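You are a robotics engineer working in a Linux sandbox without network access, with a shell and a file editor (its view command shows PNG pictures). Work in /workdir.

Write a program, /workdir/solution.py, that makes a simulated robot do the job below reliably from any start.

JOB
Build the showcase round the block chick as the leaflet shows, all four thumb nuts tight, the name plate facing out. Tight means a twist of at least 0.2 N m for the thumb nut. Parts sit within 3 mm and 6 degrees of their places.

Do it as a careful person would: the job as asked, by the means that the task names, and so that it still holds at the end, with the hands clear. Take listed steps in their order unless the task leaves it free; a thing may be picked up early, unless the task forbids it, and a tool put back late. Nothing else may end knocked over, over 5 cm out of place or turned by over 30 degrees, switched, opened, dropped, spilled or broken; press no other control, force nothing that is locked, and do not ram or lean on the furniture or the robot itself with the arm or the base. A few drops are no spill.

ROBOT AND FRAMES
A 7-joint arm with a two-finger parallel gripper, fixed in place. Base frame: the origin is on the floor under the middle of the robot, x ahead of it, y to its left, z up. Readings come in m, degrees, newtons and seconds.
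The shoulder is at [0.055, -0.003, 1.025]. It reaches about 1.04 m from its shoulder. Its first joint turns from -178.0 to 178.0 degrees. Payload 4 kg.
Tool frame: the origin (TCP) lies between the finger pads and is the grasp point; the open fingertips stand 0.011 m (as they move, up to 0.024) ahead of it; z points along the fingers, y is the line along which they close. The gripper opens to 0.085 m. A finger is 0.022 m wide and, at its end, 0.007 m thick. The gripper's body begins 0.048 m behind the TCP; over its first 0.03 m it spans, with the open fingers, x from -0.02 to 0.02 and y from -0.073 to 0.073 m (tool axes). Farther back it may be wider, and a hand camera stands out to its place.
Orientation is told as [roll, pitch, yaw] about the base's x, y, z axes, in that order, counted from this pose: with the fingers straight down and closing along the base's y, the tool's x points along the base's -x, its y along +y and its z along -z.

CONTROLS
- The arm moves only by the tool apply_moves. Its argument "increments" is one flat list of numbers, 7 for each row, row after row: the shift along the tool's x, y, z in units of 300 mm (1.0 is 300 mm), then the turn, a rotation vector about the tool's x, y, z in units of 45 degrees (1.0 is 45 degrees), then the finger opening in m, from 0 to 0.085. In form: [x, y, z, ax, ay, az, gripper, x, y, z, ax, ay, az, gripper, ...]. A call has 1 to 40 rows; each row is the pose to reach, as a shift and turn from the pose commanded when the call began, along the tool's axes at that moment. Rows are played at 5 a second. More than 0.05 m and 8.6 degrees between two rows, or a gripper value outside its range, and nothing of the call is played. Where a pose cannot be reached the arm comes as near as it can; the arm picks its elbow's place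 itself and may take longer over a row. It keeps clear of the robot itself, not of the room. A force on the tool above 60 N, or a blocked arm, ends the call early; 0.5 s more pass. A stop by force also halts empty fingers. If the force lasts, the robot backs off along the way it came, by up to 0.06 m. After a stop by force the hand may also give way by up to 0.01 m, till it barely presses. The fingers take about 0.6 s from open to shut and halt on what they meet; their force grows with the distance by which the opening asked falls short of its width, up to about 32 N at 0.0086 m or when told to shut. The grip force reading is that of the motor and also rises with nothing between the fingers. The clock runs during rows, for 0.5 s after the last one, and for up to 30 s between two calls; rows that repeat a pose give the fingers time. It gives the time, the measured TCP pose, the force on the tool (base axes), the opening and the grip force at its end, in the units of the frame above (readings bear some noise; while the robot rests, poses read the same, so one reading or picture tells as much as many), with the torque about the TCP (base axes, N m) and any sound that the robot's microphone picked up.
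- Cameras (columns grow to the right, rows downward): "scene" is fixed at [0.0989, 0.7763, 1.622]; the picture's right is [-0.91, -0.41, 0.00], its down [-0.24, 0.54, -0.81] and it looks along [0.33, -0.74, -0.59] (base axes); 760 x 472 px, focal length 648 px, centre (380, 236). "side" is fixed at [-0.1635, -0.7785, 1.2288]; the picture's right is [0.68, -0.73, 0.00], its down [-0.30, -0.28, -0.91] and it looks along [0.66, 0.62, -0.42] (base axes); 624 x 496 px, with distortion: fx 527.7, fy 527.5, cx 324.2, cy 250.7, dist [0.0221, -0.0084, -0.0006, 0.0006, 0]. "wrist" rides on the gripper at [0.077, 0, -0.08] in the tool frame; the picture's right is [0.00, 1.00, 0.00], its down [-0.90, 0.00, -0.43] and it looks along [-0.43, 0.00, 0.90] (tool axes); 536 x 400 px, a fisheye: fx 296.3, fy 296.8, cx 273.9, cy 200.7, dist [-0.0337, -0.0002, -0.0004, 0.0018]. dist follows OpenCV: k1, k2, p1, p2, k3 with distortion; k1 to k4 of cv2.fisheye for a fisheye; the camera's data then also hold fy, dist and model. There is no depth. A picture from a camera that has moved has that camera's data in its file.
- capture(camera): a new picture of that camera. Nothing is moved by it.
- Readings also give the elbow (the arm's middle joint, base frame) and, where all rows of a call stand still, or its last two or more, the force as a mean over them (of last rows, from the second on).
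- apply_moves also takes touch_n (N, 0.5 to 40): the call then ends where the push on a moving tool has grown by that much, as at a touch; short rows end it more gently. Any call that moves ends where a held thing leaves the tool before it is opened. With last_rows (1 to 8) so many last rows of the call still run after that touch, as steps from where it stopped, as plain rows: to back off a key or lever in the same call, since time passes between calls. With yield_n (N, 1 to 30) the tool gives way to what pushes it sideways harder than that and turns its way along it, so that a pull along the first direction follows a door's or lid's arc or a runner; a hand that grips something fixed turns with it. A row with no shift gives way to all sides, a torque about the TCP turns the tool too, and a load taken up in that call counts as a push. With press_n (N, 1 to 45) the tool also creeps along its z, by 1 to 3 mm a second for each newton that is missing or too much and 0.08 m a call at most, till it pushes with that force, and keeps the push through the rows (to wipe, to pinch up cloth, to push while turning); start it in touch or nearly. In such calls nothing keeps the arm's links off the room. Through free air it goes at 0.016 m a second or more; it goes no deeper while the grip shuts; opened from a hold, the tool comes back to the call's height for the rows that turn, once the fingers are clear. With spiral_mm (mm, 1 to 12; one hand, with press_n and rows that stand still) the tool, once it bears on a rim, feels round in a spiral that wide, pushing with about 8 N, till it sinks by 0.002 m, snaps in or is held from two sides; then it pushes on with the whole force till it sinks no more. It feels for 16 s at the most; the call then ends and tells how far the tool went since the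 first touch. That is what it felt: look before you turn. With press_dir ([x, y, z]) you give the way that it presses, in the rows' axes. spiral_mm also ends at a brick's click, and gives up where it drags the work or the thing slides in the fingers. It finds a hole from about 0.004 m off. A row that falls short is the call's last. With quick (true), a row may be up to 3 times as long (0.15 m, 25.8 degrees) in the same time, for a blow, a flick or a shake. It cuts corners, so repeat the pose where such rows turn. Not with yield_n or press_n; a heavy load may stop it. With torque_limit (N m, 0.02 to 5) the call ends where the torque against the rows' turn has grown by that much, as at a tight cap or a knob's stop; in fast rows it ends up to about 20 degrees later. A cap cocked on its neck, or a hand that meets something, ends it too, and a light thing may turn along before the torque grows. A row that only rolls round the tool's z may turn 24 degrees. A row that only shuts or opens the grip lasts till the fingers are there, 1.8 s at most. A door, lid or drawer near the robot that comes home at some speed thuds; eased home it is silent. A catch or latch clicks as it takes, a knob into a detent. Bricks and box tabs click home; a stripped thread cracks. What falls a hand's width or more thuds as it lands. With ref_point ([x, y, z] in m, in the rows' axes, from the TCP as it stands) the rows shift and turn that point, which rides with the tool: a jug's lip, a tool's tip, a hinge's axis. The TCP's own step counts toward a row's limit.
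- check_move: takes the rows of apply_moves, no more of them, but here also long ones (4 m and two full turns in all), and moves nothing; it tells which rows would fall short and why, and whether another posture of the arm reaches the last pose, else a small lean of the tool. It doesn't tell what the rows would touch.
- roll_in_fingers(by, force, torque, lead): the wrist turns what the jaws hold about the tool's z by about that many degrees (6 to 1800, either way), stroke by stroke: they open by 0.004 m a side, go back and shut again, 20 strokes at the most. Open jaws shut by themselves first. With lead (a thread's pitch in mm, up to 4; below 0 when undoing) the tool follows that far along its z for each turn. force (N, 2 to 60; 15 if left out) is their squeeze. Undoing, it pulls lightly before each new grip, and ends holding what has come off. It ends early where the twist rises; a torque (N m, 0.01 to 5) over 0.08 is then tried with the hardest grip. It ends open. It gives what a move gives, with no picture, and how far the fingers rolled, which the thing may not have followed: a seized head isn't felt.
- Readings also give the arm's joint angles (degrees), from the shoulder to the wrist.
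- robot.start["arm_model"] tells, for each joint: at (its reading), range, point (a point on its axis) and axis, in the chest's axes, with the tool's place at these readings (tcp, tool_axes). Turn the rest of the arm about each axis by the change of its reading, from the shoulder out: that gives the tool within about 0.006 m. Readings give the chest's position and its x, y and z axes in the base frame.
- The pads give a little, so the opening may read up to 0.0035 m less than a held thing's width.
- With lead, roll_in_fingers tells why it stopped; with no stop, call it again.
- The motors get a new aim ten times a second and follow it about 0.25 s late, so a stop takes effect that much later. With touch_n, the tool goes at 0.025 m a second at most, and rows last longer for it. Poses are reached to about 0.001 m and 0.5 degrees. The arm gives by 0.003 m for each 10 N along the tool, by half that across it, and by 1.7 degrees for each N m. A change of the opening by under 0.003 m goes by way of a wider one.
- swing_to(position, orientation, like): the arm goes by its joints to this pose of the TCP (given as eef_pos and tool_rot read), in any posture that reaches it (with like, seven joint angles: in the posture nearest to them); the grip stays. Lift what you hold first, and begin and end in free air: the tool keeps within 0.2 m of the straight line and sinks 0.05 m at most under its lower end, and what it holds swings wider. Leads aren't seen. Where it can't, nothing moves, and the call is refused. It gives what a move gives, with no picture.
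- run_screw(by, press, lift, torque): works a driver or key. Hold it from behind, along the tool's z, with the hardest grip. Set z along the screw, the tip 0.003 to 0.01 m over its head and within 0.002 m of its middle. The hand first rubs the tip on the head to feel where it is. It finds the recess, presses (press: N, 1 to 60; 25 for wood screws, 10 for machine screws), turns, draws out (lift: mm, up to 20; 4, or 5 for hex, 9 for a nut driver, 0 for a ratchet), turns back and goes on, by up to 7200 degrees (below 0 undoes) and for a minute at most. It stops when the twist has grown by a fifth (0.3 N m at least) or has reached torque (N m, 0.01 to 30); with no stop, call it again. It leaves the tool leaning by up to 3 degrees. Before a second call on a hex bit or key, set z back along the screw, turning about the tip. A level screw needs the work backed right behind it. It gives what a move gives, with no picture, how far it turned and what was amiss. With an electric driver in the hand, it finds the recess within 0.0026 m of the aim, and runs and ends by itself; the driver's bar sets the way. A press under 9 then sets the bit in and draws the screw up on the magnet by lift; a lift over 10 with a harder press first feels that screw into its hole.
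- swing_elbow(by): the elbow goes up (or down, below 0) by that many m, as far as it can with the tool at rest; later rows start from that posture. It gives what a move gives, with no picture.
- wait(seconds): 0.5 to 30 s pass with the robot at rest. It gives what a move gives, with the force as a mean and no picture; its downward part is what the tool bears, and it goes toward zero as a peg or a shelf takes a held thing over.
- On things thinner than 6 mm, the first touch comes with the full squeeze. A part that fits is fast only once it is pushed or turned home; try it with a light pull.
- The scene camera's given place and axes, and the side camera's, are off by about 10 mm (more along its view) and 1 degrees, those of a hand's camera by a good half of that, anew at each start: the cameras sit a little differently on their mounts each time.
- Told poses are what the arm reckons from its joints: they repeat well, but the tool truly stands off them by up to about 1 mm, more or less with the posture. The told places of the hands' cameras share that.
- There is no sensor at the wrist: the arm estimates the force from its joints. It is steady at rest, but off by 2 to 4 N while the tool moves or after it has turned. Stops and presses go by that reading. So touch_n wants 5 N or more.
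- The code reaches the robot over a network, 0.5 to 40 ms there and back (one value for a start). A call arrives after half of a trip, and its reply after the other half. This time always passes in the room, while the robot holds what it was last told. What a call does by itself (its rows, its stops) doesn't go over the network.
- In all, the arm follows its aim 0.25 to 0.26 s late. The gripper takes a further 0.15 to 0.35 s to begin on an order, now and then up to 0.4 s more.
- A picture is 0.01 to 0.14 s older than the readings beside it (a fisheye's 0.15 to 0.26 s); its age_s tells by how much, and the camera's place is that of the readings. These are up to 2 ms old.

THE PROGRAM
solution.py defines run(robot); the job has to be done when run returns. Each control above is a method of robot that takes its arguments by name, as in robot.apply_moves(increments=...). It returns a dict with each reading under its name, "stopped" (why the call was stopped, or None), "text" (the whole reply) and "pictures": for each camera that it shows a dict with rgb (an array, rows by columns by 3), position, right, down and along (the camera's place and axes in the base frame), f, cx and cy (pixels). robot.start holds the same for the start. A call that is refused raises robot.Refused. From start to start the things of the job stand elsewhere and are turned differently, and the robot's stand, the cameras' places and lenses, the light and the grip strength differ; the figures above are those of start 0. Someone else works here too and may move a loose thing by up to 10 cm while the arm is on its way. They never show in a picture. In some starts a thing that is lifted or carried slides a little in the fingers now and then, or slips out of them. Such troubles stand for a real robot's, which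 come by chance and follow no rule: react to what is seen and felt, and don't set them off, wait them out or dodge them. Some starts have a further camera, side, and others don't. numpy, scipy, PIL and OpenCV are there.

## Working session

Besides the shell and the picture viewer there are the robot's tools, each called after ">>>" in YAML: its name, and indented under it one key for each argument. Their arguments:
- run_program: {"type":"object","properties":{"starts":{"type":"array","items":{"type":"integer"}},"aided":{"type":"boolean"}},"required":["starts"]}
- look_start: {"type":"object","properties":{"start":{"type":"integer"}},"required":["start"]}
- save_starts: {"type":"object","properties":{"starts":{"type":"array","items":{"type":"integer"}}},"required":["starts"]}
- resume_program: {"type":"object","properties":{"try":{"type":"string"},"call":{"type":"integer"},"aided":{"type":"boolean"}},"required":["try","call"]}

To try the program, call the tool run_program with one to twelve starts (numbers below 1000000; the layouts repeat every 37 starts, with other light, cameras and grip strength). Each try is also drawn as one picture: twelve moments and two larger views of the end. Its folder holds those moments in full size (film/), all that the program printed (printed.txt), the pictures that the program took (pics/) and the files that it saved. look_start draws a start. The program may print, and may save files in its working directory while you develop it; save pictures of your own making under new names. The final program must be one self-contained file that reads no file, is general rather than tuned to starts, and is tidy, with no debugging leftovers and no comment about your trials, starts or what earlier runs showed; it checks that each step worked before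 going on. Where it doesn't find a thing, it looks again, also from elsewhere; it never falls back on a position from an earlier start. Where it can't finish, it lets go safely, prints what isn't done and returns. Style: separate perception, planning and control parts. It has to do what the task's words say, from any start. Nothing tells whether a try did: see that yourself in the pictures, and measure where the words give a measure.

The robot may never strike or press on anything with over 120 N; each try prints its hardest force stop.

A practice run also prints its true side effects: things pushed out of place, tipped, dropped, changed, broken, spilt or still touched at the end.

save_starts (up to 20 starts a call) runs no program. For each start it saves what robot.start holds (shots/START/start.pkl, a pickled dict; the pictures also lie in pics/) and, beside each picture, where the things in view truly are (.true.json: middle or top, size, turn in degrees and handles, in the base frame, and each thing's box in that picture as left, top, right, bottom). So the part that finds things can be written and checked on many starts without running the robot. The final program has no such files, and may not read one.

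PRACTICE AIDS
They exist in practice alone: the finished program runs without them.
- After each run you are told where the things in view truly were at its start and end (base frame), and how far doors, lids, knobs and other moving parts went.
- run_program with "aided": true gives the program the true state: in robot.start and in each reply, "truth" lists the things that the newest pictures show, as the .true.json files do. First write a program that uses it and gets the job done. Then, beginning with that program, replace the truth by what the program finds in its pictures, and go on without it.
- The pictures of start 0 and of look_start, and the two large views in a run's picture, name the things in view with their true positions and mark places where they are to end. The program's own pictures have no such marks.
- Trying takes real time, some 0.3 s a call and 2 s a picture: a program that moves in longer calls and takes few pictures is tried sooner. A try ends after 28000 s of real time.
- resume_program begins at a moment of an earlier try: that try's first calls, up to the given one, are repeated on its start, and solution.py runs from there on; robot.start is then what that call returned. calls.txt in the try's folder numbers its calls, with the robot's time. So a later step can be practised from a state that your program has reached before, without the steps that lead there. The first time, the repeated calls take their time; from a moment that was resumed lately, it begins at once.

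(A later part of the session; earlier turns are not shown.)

```bash
cd /workdir; cat src/60_job.py; cat tmp/hook.py tmp/build.sh tmp/x_short.py tmp/x_verbose.py
```

```text
# ======================================================================== the job

# Where the camera looks in the tray's frame (m), the hand's heading against the tray, and its lean.
SURVEY = [(-0.24, 0, 0, 15), (0.08, -0.03, 0, -15), (0.3, 0, -10, 10), (0.3, -0.04, -90, 15), (0.1, -0.04, -90, 15),
          (-0.1, -0.04, -90, 10), (-0.3, -0.04, -90, 15), (-0.28, 0, -160, 5), (-0.04, 0, -180, -15), (0.2, 0, -180, 20)]
# Where a part that stands on the rim of its seat is tried next (mm).
PROBES = [(0, 0)] * 2 + [radius * np.array([np.cos(angle), np.sin(angle)]) for radius, count in ((1.2, 6), (2.3, 10))
                         for angle in np.arange(count) * 2 * np.pi / count]
SEATED = 3 * MM
THREAD_PITCH = 1.0 * MM
FREE_TURNS = 5.25
TIGHT = 0.3  # N m
TRIES = 7


class Unfinished(Exception):
    """The job can't go on."""


class Builder:
    def __init__(self, robot):
        self.robot, self.arm = robot, Arm(robot)
        self.scene = Scene(rough_tray(robot.start["pictures"]["scene"]))
        self.planned, self.filled = [], []

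    def room(self, but=None):
        return Room(self.scene, self.scene.without(but))

    def spots(self, part):
        return spot_targets(Room(self.scene, self.scene.without(part) + self.planned), part)

    def look(self):
        return self.arm.look(self.scene.camera)

    # ---------------------------------------------------------------- finding things

    def view_from(self, target, heading, lean, height):
        goal = viewpoint(target, heading, lean, height)
        room = self.room()
        self.arm.travel(room, room.over(goal, self.arm.load), None if self.arm.part else WIDEST)
        return self.look()

    def tour(self, shift=0.0):
        tray = self.scene.tray.pose
        stations = [(carry(tray, (u + shift, v + shift, 0)), yaw_of(tray) + heading, lean, 0.31) for u, v, heading, lean in SURVEY]
        ends = [abs(roll_of(viewpoint(*stations[k])) - self.arm.roll) for k in (0, -1)]
        return [self.view_from(*station) for station in stations[::1 if ends[0] < ends[1] else -1]]

    def survey(self):
        scene = self.scene
        for shift in (0, 0.03, -0.03):
            views = self.tour(shift)
            if not scene.calibrated:
                scene.calibrate(views)
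            if scene.calibrated:
                first_sight = not scene.parts
                scene.take_stock(views)
                if first_sight:
                    scene.recalibrate(views)
                if not scene.missing():
                    return scene.add_holders()
        raise Unfinished("not found: " + ", ".join(shape.name for shape in scene.missing()))

    def search(self, part):
        """Finds a part anew: round the place where it was last seen, then all over the tray."""
        scene = self.scene
        scene.parts.remove(part)
        target = np.array([*part.position[:2], scene.tray.position[2]])
        heading, turn = yaw_of(self.arm.tool), -np.sign(self.arm.roll + 0.1)
        for take_views in (lambda: [self.view_from(target, heading + turn * angle, lean, 0.27)
                                    for angle, lean in ((0, 20), (45, -5), (90, 10))], self.tour, lambda: self.tour(0.03)):
            found = scene.find(part.shape, 1, scene.chart(take_views()))
            if found:
                scene.parts.append(part)
                if part.shape is BASE:
                    scene.move_build(found[0].pose @ inverse(part.pose))
                part.pose, part.sought = found[0].pose, True
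                return
        raise Unfinished(f"the {part.shape.name} can't be found")

    # ---------------------------------------------------------------- taking and leaving a part

    def grasp(self, part, grasp, opening):
        """Brings the fingers round the part, where a last picture shows it, and shuts them on it."""
        arm, scene, width = self.arm, self.scene, GRIPS[part.shape].width
        arm.travel(self.room(), stand_off(footing(scene, part) @ grasp), opening)
        view = self.look()
        trusted, part.sought = part.sought, False
        if not scene.confirm(part, view) and not trusted:
            raise Setback("it isn't where it was")
        goal = footing(scene, part) @ grasp
        arm.move(backed(goal, STAND_OFF - 0.015))
        for _ in range(2):
            if arm.feel(goal, 0.005, 8) or distance(arm.tool, goal) < 1.5 * MM:
                break
        else:
            arm.move(backed(arm.command, STAND_OFF))
            raise Setback("something is in the fingers' way")
        arm.set_grip(0.0)
        if not max(width - 4 * MM, width / 2) < arm.opening < width + 3 * MM:
            arm.release(opening)
            raise Setback("the fingers didn't shut on it")
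        miss = inverse(arm.tool) @ goal
        arm.hold(part, pose(miss[:3, 3] * (1, 0, 1)) @ about("y", turn_between(arm.tool, goal)[1]) @ inverse(grasp))

    def placing(self, part, targets):
        """The number of the target that suits the held part best, and the turn with which to leave it there."""
        cost, number, turn = best_placing(self.room(part), GRIPS[part.shape], inverse(self.arm.in_hand), targets, self.arm.roll)
        if cost == np.inf:
            raise Setback("it can't be put there as it is held")
        return number, turn

    def set_down(self, part):
        """Stands the held part on a free spot of the mat."""
        arm, targets = self.arm, self.spots(part)
        number, turn = self.placing(part, targets)
        place = targets[number][0] @ turn
        arm.travel(self.room(part), raised(place, 0.02) @ inverse(arm.in_hand))
        for _ in range(3):
            if arm.feel(raised(place, -MM) @ inverse(arm.in_hand), 0.003, 6) or part.position[2] < place[2, 3] + 8 * MM:
                break
        arm.release(GRIPS[part.shape].released)
        part.pose = place

    def relocate(self, part):
        _, grasp, opening = best_grasp(self.room(part), part, self.spots(part), self.arm.roll)
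        if grasp is None:
            raise Setback("there is no room to grasp it")
        self.grasp(part, grasp, opening)
        self.set_down(part)

    def aim(self, part, seat, turn):
        """Looks at the seat with the part held just behind it, and gives the seat's pose."""
        arm, scene, room = self.arm, self.scene, self.room(part)
        reference = scene.all(LID)[0] if part.shape is NUT else scene.base
        for attempt in range(2):
            tool = raised(scene.base.pose @ seat.local @ turn, seat.depth + 0.04) @ inverse(arm.in_hand)
            arm.travel(room, room.over(shifted(tool, carry(about("z", yaw_of(tool)), (0.03, 0, 0))), arm.load))
            view = self.look()
            if scene.see_in_hand(part, view, arm.tool):
                arm.in_hand = inverse(arm.tool) @ part.pose
            if scene.confirm(reference, view) or attempt:
                return scene.locate(seat, view) @ turn
            self.search(scene.base)
            room = self.room(part)

    def lower(self, part, place, depth):
        """Lowers the held part toward its place till it is home or stands on something; gives its height over home."""
        arm, grasp = self.arm, inverse(self.arm.in_hand)

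        def height():
            return carry(inverse(place), part.position)[2]

        def at(level):
            return place @ pose(level * UP) @ grasp

        for force in (6, 10, 10, 10):
            before = height()
            levels = [*np.arange(before - 2 * MM, max(depth - 5 * MM, -MM), -2 * MM)]
            levels += [*np.arange(min(before, depth) - 5 * MM, 5 * MM, -5 * MM)]
            levels += [level for level in (4 * MM, 2 * MM, 0, -2 * MM) if level < min([before, *levels]) - 0.5 * MM]
            arm.play([reaching(at(level), foot_of(arm.load)) for level in levels or [-2 * MM]], touch_n=force)
            if height() < min(SEATED, depth * 0.6) or (force > 6 and before - height() < MM):
                break
        return height()

    def insert(self, part, seat):
        """Puts the held part into its seat, feeling for the opening where it doesn't go in at once."""
        arm = self.arm
        turn = self.placing(part, [(self.scene.base.pose @ seat.local, seat.depth + 5 * MM)])[1]
        for number, probe in enumerate(PROBES):
            if number < 2:
                middle = self.aim(part, seat, turn)
            place = middle @ pose((*np.multiply(probe, MM), 0))
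            entry = reaching(place @ pose((seat.depth + (8 if number < 2 else 3) * MM) * UP) @ inverse(arm.in_hand), foot_of(arm.load))
            if number < 2:
                arm.travel(self.room(part), entry)
            else:
                arm.move(raised(arm.command, entry[2, 3] - arm.command[2, 3]))
                arm.move(entry)
            if self.lower(part, place, seat.depth) < min(SEATED, seat.depth * 0.6):
                return place
        raise Setback("it doesn't go in")

    # ---------------------------------------------------------------- the nuts

    def screw(self, nut, place):
        """Turns the nut that stands on its rod down, stroke by stroke, and tightens it."""
        arm, grip = self.arm, GRIPS[NUT]
        start, first = arm.command, np.clip(arm.roll + 135, 120, 290)
        rows = [raised(swung(start, -angle, nut.position), -MM - THREAD_PITCH * angle / 360)
                for angle in np.linspace(0, first, int(first / 8) + 2)]
        free = arm.play(rows, torque_limit=TIGHT)
        arm.let_be()
        turned, wide = first, grip.width + 8 * MM
        arm.set_grip(wide)
        level = raised(place, -THREAD_PITCH * turned / 360) @ grip.grasp(0, 3.5 * MM, 0, 0)
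        arm.move(swung(level, wrap(yaw_of(arm.tool) - yaw_of(level)), place[:3, 3]))
        arm.grip = grip.width - 4.5 * MM
        while free and turned < FREE_TURNS * 360 - 60:
            stroke = min(270, 30 * round((FREE_TURNS * 360 - turned) / 30))
            arm.spin(-stroke, THREAD_PITCH * stroke / 360, regrip=wide)
            if abs(arm.opening - grip.width) > 2.5 * MM:
                arm.release(wide + 10 * MM)
                raise Setback("the nut isn't on its rod")
            free = arm.spin(stroke, torque_limit=TIGHT)
            turned += stroke
        for _ in range(4):
            arm.take(self.robot.roll_in_fingers(by=450, force=15, torque=TIGHT, lead=THREAD_PITCH / MM))
            if "twist" in (arm.reply["stopped"] or ""):
                return raised(place, -5.5 * MM)
        arm.release(wide)
        raise Unfinished("a nut doesn't get tight")

    # ---------------------------------------------------------------- the steps

    def persist(self, part, action):
        """Tries an action on a part till it works, looking for the part anew after each setback."""
        for _ in range(TRIES):
            try:
                return action()
            except (Setback, self.robot.Refused) as setback:
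                print(f"{part.shape.name}: {setback}; trying again")
                if not self.arm.part:
                    self.search(part)
        raise Unfinished(f"the {part.shape.name} went wrong {TRIES} times")

    def make_room(self):
        """Slides the base to where all of the job is in reach, after moving small parts that would be in the way."""
        scene = self.scene
        place, in_the_way = best_base_place(scene)
        case = finished_case(place)
        for nut in scene.all(NUT):
            room = Room(scene, [scene.tray, *scene.holders, *scene.all(PLATE), *case])
            later = 0 if nut in in_the_way else best_grasp(room, nut, spot_targets(room, nut), 0)[0]
            if later > 5:
                if best_grasp(self.room(nut), nut, self.spots(nut), 0)[0] < later - 2:
                    in_the_way.append(nut)
        self.planned = case[:1]
        for part in in_the_way:
            self.persist(part, lambda: self.relocate(part))
        self.planned = []
        if distance(place, scene.base.pose) > 5 * MM:
            self.persist(scene.base, self.slide_base)

    def slide_base(self):
        base, arm = self.scene.base, self.arm
        place, in_the_way = best_base_place(self.scene)
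        shift = place[:3, 3] - base.position
        grip = GRIPS[BASE]
        room = self.room(base)
        grasp = min((grip.grasp(heading, *grip.styles[0][2:]) for heading in grip.headings),
                    key=lambda grasp: room.cost(base.pose @ grasp, 0.03, grip.width, NOTHING) + abs(roll_of(base.pose @ grasp) - arm.roll) / 300)
        if not in_the_way:
            self.grasp(base, grasp, 0.03)
            arm.feel(shifted(arm.command, shift), 0.004, 20)
            arm.release(0.04)
            self.search(base)

    def mount(self, part, seat):
        """Takes a part to its seat and leaves it there."""
        arm, scene = self.arm, self.scene
        if not arm.part:
            for _ in range(3):
                target = [(scene.base.pose @ seat.local, seat.depth + 5 * MM)]
                cost, grasp, opening = best_grasp(self.room(part), part, target, arm.roll, plain=part.shape is NUT)
                steady = tilt_of(part.pose) < 4 and not scene.on_rim(part)
                if part.shape not in (NUT, BEARING, CHICK) or (steady and cost < 6):
                    break
                self.relocate(part)
            if grasp is None:
                raise Setback("there is no room to grasp it")
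            self.grasp(part, grasp, opening)
        place = self.insert(part, seat)
        if part.shape is NUT:
            place = self.screw(part, place)
        arm.release(GRIPS[part.shape].released)
        part.pose, part.placed = place, True
        self.filled.append(seat)
        self.check(part)

    def check(self, part):
        view = self.look()
        self.scene.confirm(self.scene.all(LID)[0] if part.shape is NUT else self.scene.base, view)
        if self.scene.sight(part, view) is None:
            print(f"{part.shape.name}: not seen in its seat")

    def build(self):
        self.survey()
        self.make_room()
        for shape, seats in LEAFLET:
            for seat in sorted(seats, key=lambda seat: -np.linalg.norm(carry(self.scene.base.pose, seat.local[:3, 3]) - SHOULDER)):
                part = min(self.scene.loose(shape), key=lambda part: np.linalg.norm(part.position - SHOULDER))
                self.persist(part, lambda: self.mount(part, seat))

    def withdraw(self):
        """Leaves a part that is still held on the mat, and takes the hand clear of the work."""
        arm = self.arm
        if arm.part:
            self.set_down(arm.part)
        arm.move(reaching(raised(self.room().over(arm.command), 0.06), np.zeros(3)))


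def run(robot):
    builder = Builder(robot)
    try:
        builder.build()
    except (Unfinished, Setback, robot.Refused) as trouble:
        open_seats = [shape.name for shape, seats in LEAFLET for seat in seats if seat not in builder.filled]
        print(f"Not finished: {trouble}. Not in place: {', '.join(open_seats)}.")
    else:
        print("The showcase is built.")
    try:
        builder.withdraw()
    except (Setback, robot.Refused) as trouble:
        print(f"The hand couldn't withdraw: {trouble}.")


# ---- DEV HOOK
import pickle, time, traceback
np.set_printoptions(precision=1, suppress=True, linewidth=200)
_L = open("log.txt", "w"); _B = {}; _n = [0, 0]
_KEY = {"base": BASE, "lid": LID, "turntable": TURNTABLE, "post": POST, "pane": PANE, "bearing": BEARING, "plate": PLATE, "nut": NUT, "chick": CHICK}
def _log(*a):
    b = _B.get("b"); t = b.arm.reply.get("time_s", 0) if b else 0
    print(f"{t:6.1f} c{_n[1]}", *a, file=_L, flush=True)
def _p(m): return f"{m[:3,3]*1000} y{yaw_of(m):.1f} t{tilt_of(m):.1f}"
def _true(part):
    T = _B.get("truth") or []
    T = T["things"] if isinstance(T, dict) else T
    C = [t for t in T if any(k in t["name"] and s is part.shape for k, s in _KEY.items())]
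    if not C: return ""
    c = carry(part.pose, [0, {BASE: -0.01, CHICK: 0.004}.get(part.shape, 0), part.shape.height / 2])
    t = min(C, key=lambda t: np.linalg.norm(t["centre"] - c)); r = part.shape.repeat
    return f"ERR{(c - t['centre'])*1000}" + (f" dy{(yaw_of(part.pose) - t['yaw'] + r/2) % r - r/2:.1f}" if r else "") + (f" TILT{t['tilt']}" if t["tilt"] else "")
class _Robot:
    def __init__(s, r): s.r = r; s.start = r.start; s.Refused = r.Refused
    def __getattr__(s, k):
        def f(**kw):
            _n[1] += 1
            try: r = getattr(s.r, k)(**kw)
            except s.Refused as e: _log("REFUSED", k, e); raise
            if r.get("truth"): _B["truth"] = r["truth"]
            if k != "capture":
                txt = r["text"]; snd = [l for l in txt.split("\n") if "sound" in l.lower() or "heard" in l.lower()]
                if r["stopped"] or snd or k != "apply_moves" or VERBOSE:
                    _log("   ", k[:5], len(kw.get("increments", [])) // 7, {a: b for a, b in kw.items() if a != "increments"}, np.array(r["eef_pos"]) * 1000, np.array(r["tool_rot"]), "F", np.array(r["contact_force"]), "Tz", r["wrist_torque"][2], f"o{r['opening']*1000:.1f} g{r['grasp_force']}", "J", np.round(r["joint angles"]).astype(int), (r["stopped"] or "")[:70], snd or "", r.get("fingers rolled", ""))
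            return r
        return f
def _state(b):
    names = {s: k for k, s in _KEY.items()}
    return dict(parts=[(names[p.shape], p.pose, p.placed, p.held) for p in b.scene.parts], tray=b.scene.tray.pose, mount=b.scene.camera.mount, gains=b.scene.camera.gains,
                holders=[([k for k, s in _KEY.items() if HOLDERS.get(s) is p.shape][0], p.pose) for p in b.scene.holders], in_hand=b.arm.in_hand, tool=b.arm.tool, call=_n[1], filled=len(b.filled))
def _wrap(cls, name, before=None, after=None):
    old = getattr(cls, name)
    def new(self, *a, **k):
        ctx = before(self, *a, **k) if before else None
        r = old(self, *a, **k)
        if after: after(self, r, ctx, *a, **k)
        return r
    setattr(cls, name, new)
def _look(b, v, ctx):
    import inspect
    who = [f.function for f in inspect.stack(0)[2:5] if f.function not in ("new", "<listcomp>", "<lambda>")][0]
    _n[0] += 1
    pic = dict(rgb=v.rgb, position=v.told[:3, 3], right=v.told[:3, 0], down=v.told[:3, 1], along=v.told[:3, 2], f=v.focal[0], fy=v.focal[1], cx=v.centre[0], cy=v.centre[1], dist=v.distortion)
    pickle.dump(dict(pictures=dict(wrist=pic), arm=dict(opening=v.opening), truth=_B.get("truth"), state=_state(b)), open(f"v{_n[0]:03d}_{who}.pkl", "wb"))
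    _log(f"v{_n[0]:03d}", who, "J", np.round(b.arm.reply["joint angles"]).astype(int))
_wrap(Builder, "look", after=_look)
_fit = fit; _last = []
def fit(parts, *a, **k):
    s = [p.pose for p in parts]; _fit(parts, *a, **k); _last.append((parts[0], s[0])); del _last[:-12]
def _fits(tag):
    def after(self, r, ctx, part, *a, **k):
        _log("  ", tag, getattr(getattr(part, "shape", None), "name", ""), "->", r is not None and r is not False, " | ".join(f"{p.shape.name[:4]} q{p.quality:.2f}/{p.edges_seen} d{(p.position - s[:3,3])*1000} r{turn_between(s, p.pose)}" for p, s in _last), _true(_last[-1][0]) if _last and tag == "sight" else _true(part) if tag == "hand" else "")
    return after
for _name, _tag in (("sight", "sight"), ("locate", "locate"), ("see_in_hand", "hand")):
    _wrap(Scene, _name, lambda *a, **k: _last.clear(), _fits(_tag))
def _survey(b, r, ctx):
    _log("mount", b.scene.camera.mount[:3, 3] * 1000, turn_between(np.eye(4), b.scene.camera.mount), "tray", _p(b.scene.tray.pose))
    _B["truth"] = b.robot.start.get("truth")
    for p in b.scene.parts: _log("  ", p.shape.name, _p(p.pose), f"q{p.quality:.2f}", _true(p))
_wrap(Builder, "survey", after=_survey)
_wrap(Builder, "search", lambda b, p, *a: _log("SEARCH", p.shape.name, _p(p.pose)), lambda b, r, c, p, *a: _log("FOUND", p.shape.name, _p(p.pose), _true(p)))
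_wrap(Builder, "grasp", lambda b, p, g, o: _log("GRASP", p.shape.name, f"lean {tilt_of(g @ DOWN):.0f} at", g[:3, 3] * 1000, f"open {o*1000:.0f}"), lambda b, r, c, p, *a: _log("   held", f"{b.arm.opening*1000:.1f} g{b.arm.reply['grasp_force']}"))
_wrap(Builder, "lower", after=lambda b, r, c, p, *a: _log("   lower", f"{r*1000:.1f}"))
_wrap(Builder, "relocate", lambda b, p: _log("RELOCATE", p.shape.name))
_wrap(Builder, "mount", lambda b, p, s: _log("MOUNT", p.shape.name, f"cpu {time.process_time():.0f} real {time.time() - _B['t0']:.0f}"))
_wrap(Arm, "swing", lambda a, room, goal: _log("SWING", _p(goal), _p(a.tool)))
_wrap(Builder, "__init__", after=lambda b, *a: _B.update(b=b))
_print = print
def print(*a, **k):
    if "file" not in k: _log("PRINT", *a)
    _print(*a, **k)
_run = run
def run(robot):
    _B["t0"] = time.time()
    try: _run(_Robot(robot))
    except Exception: _log(traceback.format_exc()); raise
    _log("END real", round(time.time() - _B["t0"]))
VERBOSE = False
#!/bin/bash
cd /workdir
if [ "$1" = final ]; then cat src/*.py > solution.py; else cat src/*.py tmp/hook.py "$@" > solution.py; fi
python3 -c "import ast;ast.parse(open('solution.py').read())" && wc -l solution.py
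LEAFLET_ALL = list(LEAFLET)
def _build(self):
    self.survey(); self.make_room()
    for shape, seats in LEAFLET[:UPTO]:
        for seat in sorted(seats, key=lambda seat: -np.linalg.norm(carry(self.scene.base.pose, seat.local[:3, 3]) - SHOULDER))[:EACH]:
            part = min(self.scene.loose(shape), key=lambda part: np.linalg.norm(part.position - SHOULDER))
            self.persist(part, lambda: self.mount(part, seat))
Builder.build = _build
UPTO, EACH = 4, 1
_wrap(Builder, "screw", lambda b, n, p: (globals().update(VERBOSE=True), _log("SCREW", _p(p), _p(n.pose)))[0], lambda *a: globals().update(VERBOSE=False))
def _plate(b, r, c, p, *a):
    pass
_confirm = Scene.confirm
def _cf(self, part, view):
    r = _confirm(self, part, view)
    if part.shape is PLATE: _log("   lettering", lettering(part, view))
    return r
Scene.confirm = _cf
```

```bash
cd /workdir; cat tmp/lib.py tmp/brief.py tmp/show.py tmp/mock.py tmp/t10.py; ls runs/011_start33 | head -30; ls runs/011_start33/film
```

```text
import glob,json,pickle,time,sys
exec(''.join(open(f).read() for f in sorted(glob.glob('/workdir/src/*.py'))))
np.set_printoptions(precision=2,suppress=True,linewidth=170)
def truth(s): return json.load(open(glob.glob(f'/workdir/shots/{s%37}/pics/*scene*.true.json')[0]))['things']
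def start(s): return pickle.load(open(f'/workdir/shots/{s%37}/start.pkl','rb'))
def load(pat,cam):
    V=[]
    for f in sorted(glob.glob(pat)):
        r=pickle.load(open(f,'rb')); p=r['pictures']['wrist']; a=r.get('arm') or p.get('arm') or {'opening':0.085}
        v=View(p,cam,a['opening']); v.arm=a; v.truth=r.get('truth'); v.name=f.split('/')[-1][:-4]; V.append(v)
    return V
def draw(v,parts,others=(),sc=2,half=None):
    im=cv2.resize(np.clip(v.image[...,:3]*(0.6+0.4*v.free[...,None]),0,255).astype(np.uint8)[:,:,::-1],None,fx=sc,fy=sc,interpolation=cv2.INTER_CUBIC); A=[]
    for part in parts:
        P,_,o=measure_edges(v,part,[*parts,*others],2)
        if not len(P): continue
        uv=(v.project(P)+0.5)*sc-0.5; A.append(uv)
        for p,e in zip(uv,o): cv2.circle(im,(int(p[0]*16),int(p[1]*16)),14,(0,255,0) if abs(e)<1 else (255,0,255),-1,cv2.LINE_AA,4)
    if half:
        c=np.vstack(A).mean(0) if A else np.array([half,half]); im=cv2.getRectSubPix(im,(2*half,2*half),(float(c[0]),float(c[1])))
    return im
def mosaic(ims,cols,f='/workdir/tmp/m.png'):
    ims=list(ims)
    while len(ims)%cols: ims.append(ims[0]*0)
    cv2.imwrite(f,np.vstack([np.hstack(ims[i:i+cols]) for i in range(0,len(ims),cols)]))
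def mountstr(c): return str(np.r_[c.mount[:3,3]*1000,Rotation.from_matrix(c.mount[:3,:3]).as_rotvec(degrees=True)])
def persp(v,c,half,n=260,parts=()):
    pos=v.frame[:3,3]; d=c-pos; D=np.linalg.norm(d); d/=D; r=np.cross(d,[0,0,1.]); r/=np.linalg.norm(r); dn=np.cross(d,r)
    g=np.linspace(-half,half,n); X,Y=np.meshgrid(g,g); P=c+X[...,None]*r+Y[...,None]*dn
    im=np.clip(sample(v.image,v.project(P),cv2.INTER_CUBIC)[...,:3],0,255).astype(np.uint8)[:,:,::-1].copy()
    for part in parts:
        Q,_,o=measure_edges(v,part,parts,2); Q=Q-pos; Q=Q*(D/(Q@d))[:,None]
        for x,y,e in zip(Q@r,Q@dn,o): cv2.circle(im,(int((x/half+1)/2*(n-1)*16),int((y/half+1)/2*(n-1)*16)),16,(0,255,0) if abs(e)<1 else (255,0,255),-1,cv2.LINE_AA,4)
    cv2.putText(im,'az%d el%d d%d'%(np.degrees(np.arctan2(-d[1],-d[0])),np.degrees(np.arcsin(-d[2])),D*1000),(4,14),0,0.5,(255,0,255),1); return im
def zoom(V,c,half,k=6,parts=(),n=260):
    c=np.array(c,float); L=sorted((np.linalg.norm(c-v.frame[:3,3]),i) for i,v in enumerate(V) if sample(v.free,v.project(c[None]))[0]>0.5)
    ims=[persp(V[i],c,half,n,parts) for _,i in L[:k]]
    return ims+[np.zeros((n,n,3),np.uint8)]*(k-len(ims))
NAMES=dict(base=BASE,lid=LID,turntable=TURNTABLE,post=POST,pane=PANE,bearing=BEARING,plate=PLATE,nut=NUT,chick=CHICK)
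def trueparts(T):
    out=[]
    for t in T:
        for n,sh in NAMES.items():
            if n in t['name']: p=Part(sh,upright([*t['centre'][:2],t['centre'][2]-sh.height/2],t['yaw'])@pose([0,{'base':0.01,'chick':-0.004}.get(n,0),0])); p.t=t; out.append(p)
    return out
def calibrated(s,pat=None):
    cam=Camera(); V=load(pat or f'/workdir/runs/008_start{s}/v*.pkl',cam); cam.balance(V); parts=trueparts(truth(s))
    big=[p for p in parts if p.shape in(BASE,LID,TURNTABLE)]; fit(big,V,reaches=(12,9,6,4,3,2,2),calibrate=True,errors=(1e-3,1e-3,1e-5,1e-3,1e-3,1))
    return cam,V,parts

def tune(make,par,cases,rounds=3,errors=FLAT):
    """cases: (part, views, others); Gauss-Newton on the dimensions by finite differences of a robust score"""
    def score(par):
        sh=make(**par); t=[]
        for p,V,O in cases:
            q=Part(sh,p.pose.copy()); fit([q],V,O,errors=errors,reaches=(2.5,2.5))
            t+=[np.exp(-0.5*(np.nan_to_num(measure_edges(v,q,O,2.5)[2],nan=9)/0.6)**2) for v in V]
        return np.concatenate(t).mean()
    best=score(par); print('start',round(best,3))
    for d in (2,1,0.5,0.25)[-rounds:]:
        for k in par:
            for sg in (1,-1):
                while True:
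                    t=dict(par); t[k]+=sg*d; s=score(t)
                    if s>best+1e-4: best,par=s,t
                    else: break
    print(round(best,3),par); return par
def near(V,p,k=8):
    return sorted([v for v in V if sample(v.free,v.project(p.position[None]))[0]>0.5],key=lambda v:np.linalg.norm(v.frame[:3,3]-p.position))[:k]
def run_views(d,pat='v*'):
    cam=Camera(); V=[]
    for f in sorted(glob.glob(f'/workdir/runs/{d}/{pat}.pkl')):
        r=pickle.load(open(f,'rb')); st=r['state']; v=View(r['pictures']['wrist'],cam,r['arm']['opening']); v.state=st; v.truth=r['truth']; v.name=f.split('/')[-1][:-4]; V.append(v)
    last=pickle.load(open(sorted(glob.glob(f'/workdir/runs/{d}/v*.pkl'))[-1],'rb'))['state']; cam.mount=last['mount']; cam.gains=last['gains']
    for v in V: v.develop()
    return V
def scene_of(v):
    st=v.state; sc=Scene(st['tray']); sc.camera=v.camera; sc.calibrated=True
    for n,p,pl,h in sorted(st['parts'],key=lambda r:r[2]):
        if pl: sc.base.riders.append((NAMES[n],inverse(sc.base.pose)@p)) if sc.all(BASE) else 0
        else: sc.parts.append(Part(NAMES[n],p,held=h))
    sc.holders=[Part(HOLDERS[NAMES[n]],p) for n,p in st['holders']]; return sc
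def terr(part,T):
    T=T['things'] if isinstance(T,dict) else T
    C=[t for t in T if any(k in t['name'] and s is part.shape for k,s in NAMES.items())]
    if not C: return np.full(3,np.nan),0
    c=carry(part.pose,[0,{BASE:-0.01,CHICK:0.004}.get(part.shape,0),part.shape.height/2]); t=min(C,key=lambda t:np.linalg.norm(t['centre']-c))
    return (c-t['centre'])*1000,t['tilt']
import sys,re
for f in sys.argv[1:]:
    print('=====',f)
    for l in open(f+'/log.txt'):
        l=l.rstrip()
        if re.search(r'v\d\d\d ',l) : continue
        if ' hand ' in l:
            parts=l.split(' | '); m=re.findall(r'q(\S+) d(\[.*?\]) r(\[.*?\])',l)
            l=l[:l.index('->')+8]+' '+' '.join(q for q,_,_ in m)+' '+m[0][1]+' slid'+m[1][1]+m[1][2]+' '+(l[l.index('ERR'):] if 'ERR' in l else '')
        l=re.sub(r'\s+',' ',l).replace('[ ','[').replace(' ]',']').replace('-0. ','0 ').replace('0. ','0 ').replace('stopped in row','row').replace('the force on the tool changed by as much as was','')
        l=re.sub(r' r\[\S+ \S+ (\S+)\]',r' r\1',l) if 'sight' in l or 'locate' in l else l
        print(l[:200])
exec(open('tmp/lib.py').read())
ims=[]
for a in sys.argv[2:]:
    d,n=a.split(':'); r=pickle.load(open(glob.glob(f'runs/{d}/v{int(n):03d}*.pkl')[0],'rb')); im=r['pictures']['wrist']['rgb'][:,:,::-1].copy()
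    cv2.putText(im,a,(4,16),0,0.6,(255,0,255),1); ims.append(im)
mosaic(ims,int(sys.argv[1]))
exec(open('tmp/t10.py').read().split("if __name__")[0])
class Mock:
    class Refused(Exception): pass
    def __init__(s,n):
        s.start=start(n); s.T=pose(s.start['eef_pos'],Rotation.from_euler('xyz',s.start['tool_rot'],degrees=True).as_matrix())@DOWN
        s.o=0.085; s.t=0; s.roll=roll_of(s.T); s.W={}; s.calls=0; s.pics=0; s.worst=0; s.span=0; s.nut=False
    def reply(s,stop=None):
        return dict(eef_pos=s.T[:3,3].round(4),tool_rot=Rotation.from_matrix((s.T@DOWN)[:3,:3]).as_euler('xyz',degrees=True).round(1),opening=s.o,stopped=stop,**{'joint angles':[0]*6+[s.roll*0.7]})
    def warn(s,k,v): s.W.setdefault(k,v)
    def apply_moves(s,increments,**kw):
        R=np.array(increments).reshape(-1,7); assert 1<=len(R)<=40; T0=s.T; s.calls+=1; s.t+=0.5; sc=s.b.scene; arm=s.b.arm
        tgt=getattr(s.b,'tgt',None); room=Room(sc,[t for t in sc.things if t is not tgt])
        for r in R:
            T=T0@pose(r[:3]*0.3,Rotation.from_rotvec(r[3:6]*45,degrees=True).as_matrix()); d=distance(T,s.T); tv=turn_between(s.T,T); a=np.linalg.norm(tv)
            assert d<0.05 and (a<8.6 or (d<1e-9 and abs(tv[2])<24 and np.hypot(*tv[:2])<1e-6)),(d,tv); assert 0<=r[6]<=0.085
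            s.t+=max(0.2,a/60,d/0.025 if 'touch_n' in kw else 0); s.roll+=wrap(roll_of(T)-s.roll); s.T=T; s.worst=max(s.worst,abs(s.roll)); sp=np.linalg.norm(wrist_of(T)); s.span=max(s.span,sp)
            if not in_reach(T) and not 0.728<sp<0.7325: s.warn('reach '+(tgt.shape.name if tgt else ''),round(sp,3))
            w=GRIPS[tgt.shape].width if tgt else 0; o=max(r[6],w); s.t+=0.5*(abs(o-s.o)>1e-3 and d+a==0); s.o=o
            if sc.calibrated and tgt and d>0 and room.crowding(T,round(o,4),round(o,4))==np.inf: s.warn('hit '+tgt.shape.name,(s.calls,(carry(inverse(sc.tray.pose),T[:3,3])*1000).round().tolist()))
        return s.reply()
    def roll_in_fingers(s,**kw): s.t+=28; s.o=0.039; s.T=raised(s.T,-0.0008); return s.reply('the twist')
def go(n):
    m=Mock(n); b=Builder(m); m.b=b; true=truescene(n)
    def look(): m.pics+=1
    b.look=look; sc=b.scene
    def cal(v): sc.tray=true.tray; sc.calibrated=True
    sc.calibrate=cal; sc.recalibrate=lambda v:0
    def stock(v):
        sc.parts=true.parts
        for k in range(2):
            p=Part(NUT,sc.tray.pose@pose([0.2,-0.08-0.04*k,0])); p.pose=upright(Room(sc,sc.things).free_spots(p)[0],yaw_of(sc.tray.pose)); sc.parts.append(p)
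    sc.take_stock=stock; sc.confirm=lambda p,v:True; sc.see_in_hand=lambda *a:False; sc.locate=lambda seat,v:sc.base.pose@seat.local; sc.sight=lambda p,v:p.pose; sc.chart=lambda v:0
    sc.find=lambda sh,c,ch:[Part(sh,b.tgt.pose)]
    g=b.grasp
    def grasp(p,*a): b.tgt=p; g(p,*a)
    b.grasp=grasp; globals()['lettering']=lambda *a:1
    t0=time.process_time(); b.build(); b.withdraw()
    print(n,'t',round(m.t),'calls',m.calls,'pics',m.pics,'roll',round(m.worst),'span',round(m.span,4),m.W,flush=True)
for n in [int(a) for a in sys.argv[1:]]: go(n)
exec(open('tmp/lib.py').read())
def truescene(s):
    T=truth(s); P=np.array([t['centre'][:2] for t in T if 'pane' in t['name']]); r=rough_tray(start(s)['pictures']['scene']); yaw=round(yaw_of(r)/45)*45
    sc=Scene(upright([*P.mean(0),0.749],yaw)@pose([0.305,0,0])); sc.parts=trueparts(T)
    for p in sc.parts:
        if p.shape is not BASE: p.pose=upright([*p.position[:2],sc.ground(p.position)],yaw_of(p.pose) if p.shape.repeat else yaw)
        else: p.pose[2,3]=0.749
    sc.add_holders(); return sc
def lean_of(g): return round(np.degrees(np.arctan2(g[2,0],-g[2,2])))
def reloc(sc,p,extra=[]):
    room=Room(sc,sc.without(p)); T2=spot_targets(Room(sc,sc.without(p)+extra),p); c2,g2,o2=best_grasp(room,p,T2,0)
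    if g2 is None: return 'RFAIL'
    _,n,turn=best_placing(room,GRIPS[p.shape],g2,T2,0); p.pose=T2[n][0]@turn; return f'R{c2:.1f}/{lean_of(g2)}>'
if __name__=='__main__':
  for s in [int(a) for a in sys.argv[1:]] or range(37):
    sc=truescene(s); roll=0; t0=time.process_time()
    place,way=best_base_place(sc); out=f'{time.process_time()-t0:.0f}s {((place[:3,3]-sc.base.position)@sc.tray.pose[:3,:2]*1000).round()}'; case=finished_case(place)
    for nut in sc.all(NUT):
        room=Room(sc,[sc.tray,*sc.holders,*sc.all(PLATE),*case])
        if nut not in way and best_grasp(room,nut,spot_targets(room,nut),0)[0]>5: way.append(nut); out+='!'
    for p in way: out+=' early '+p.shape.name+reloc(sc,p,case[:1])
    sc.base.pose=place
    for sh,S in LEAFLET:
        S=sorted(S,key=lambda x:-np.linalg.norm((sc.base.pose@x.local)[:3,3]-SHOULDER))
        for p,x in zip(sorted(sc.all(sh),key=lambda p:np.linalg.norm(p.position[:2])),S):
            room=Room(sc,sc.without(p)); T=[(sc.base.pose@x.local,x.depth+0.005)]
            c,g,o=best_grasp(room,p,T,roll,sh is NUT); tag=''
            if (c>6 or sc.on_rim(p)) and sh in(NUT,CHICK,BEARING):
                tag=reloc(sc,p); c,g,o=best_grasp(room,p,T,roll,sh is NUT)
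            if g is None: out+=f' {sh.name[-5:]}:{tag}FAIL'; n,turn=0,np.eye(4)
            else:
                cp,n,turn=best_placing(room,GRIPS[sh],g,T,roll_of(p.pose@g)); roll=roll_of(T[n][0]@turn@g)
                if c>2.5 or tag: out+=f' {sh.name[-5:]}:{tag}{c:.1f}({cp:.1f})/{lean_of(g)}'+('n' if o<GRIPS[sh].width+0.01 else '')
            p.pose=T[n][0]@turn; p.placed=True
    print(s,round(time.process_time()-t0),out,flush=True)
calls.txt
film
film.png
log.txt
pics
printed.txt
solution.py
v001_view_from.pkl
v002_view_from.pkl
v003_view_from.pkl
v004_view_from.pkl
v005_view_from.pkl
v006_view_from.pkl
v007_view_from.pkl
v008_view_from.pkl
v009_view_from.pkl
v010_view_from.pkl
v011_grasp.pkl
v012_grasp.pkl
v013_view_from.pkl
v014_view_from.pkl
v015_view_from.pkl
v016_grasp.pkl
v017_aim.pkl
v018_check.pkl
v019_grasp.pkl
v020_aim.pkl
v021_check.pkl
v022_grasp.pkl
v023_aim.pkl
00_0s.png
01_40s.png
02_57s.png
03_89s.png
04_117s.png
05_141s.png
06_184s.png
07_219s.png
08_277s.png
09_350s.png
10_447s.png
11_563s.png
```

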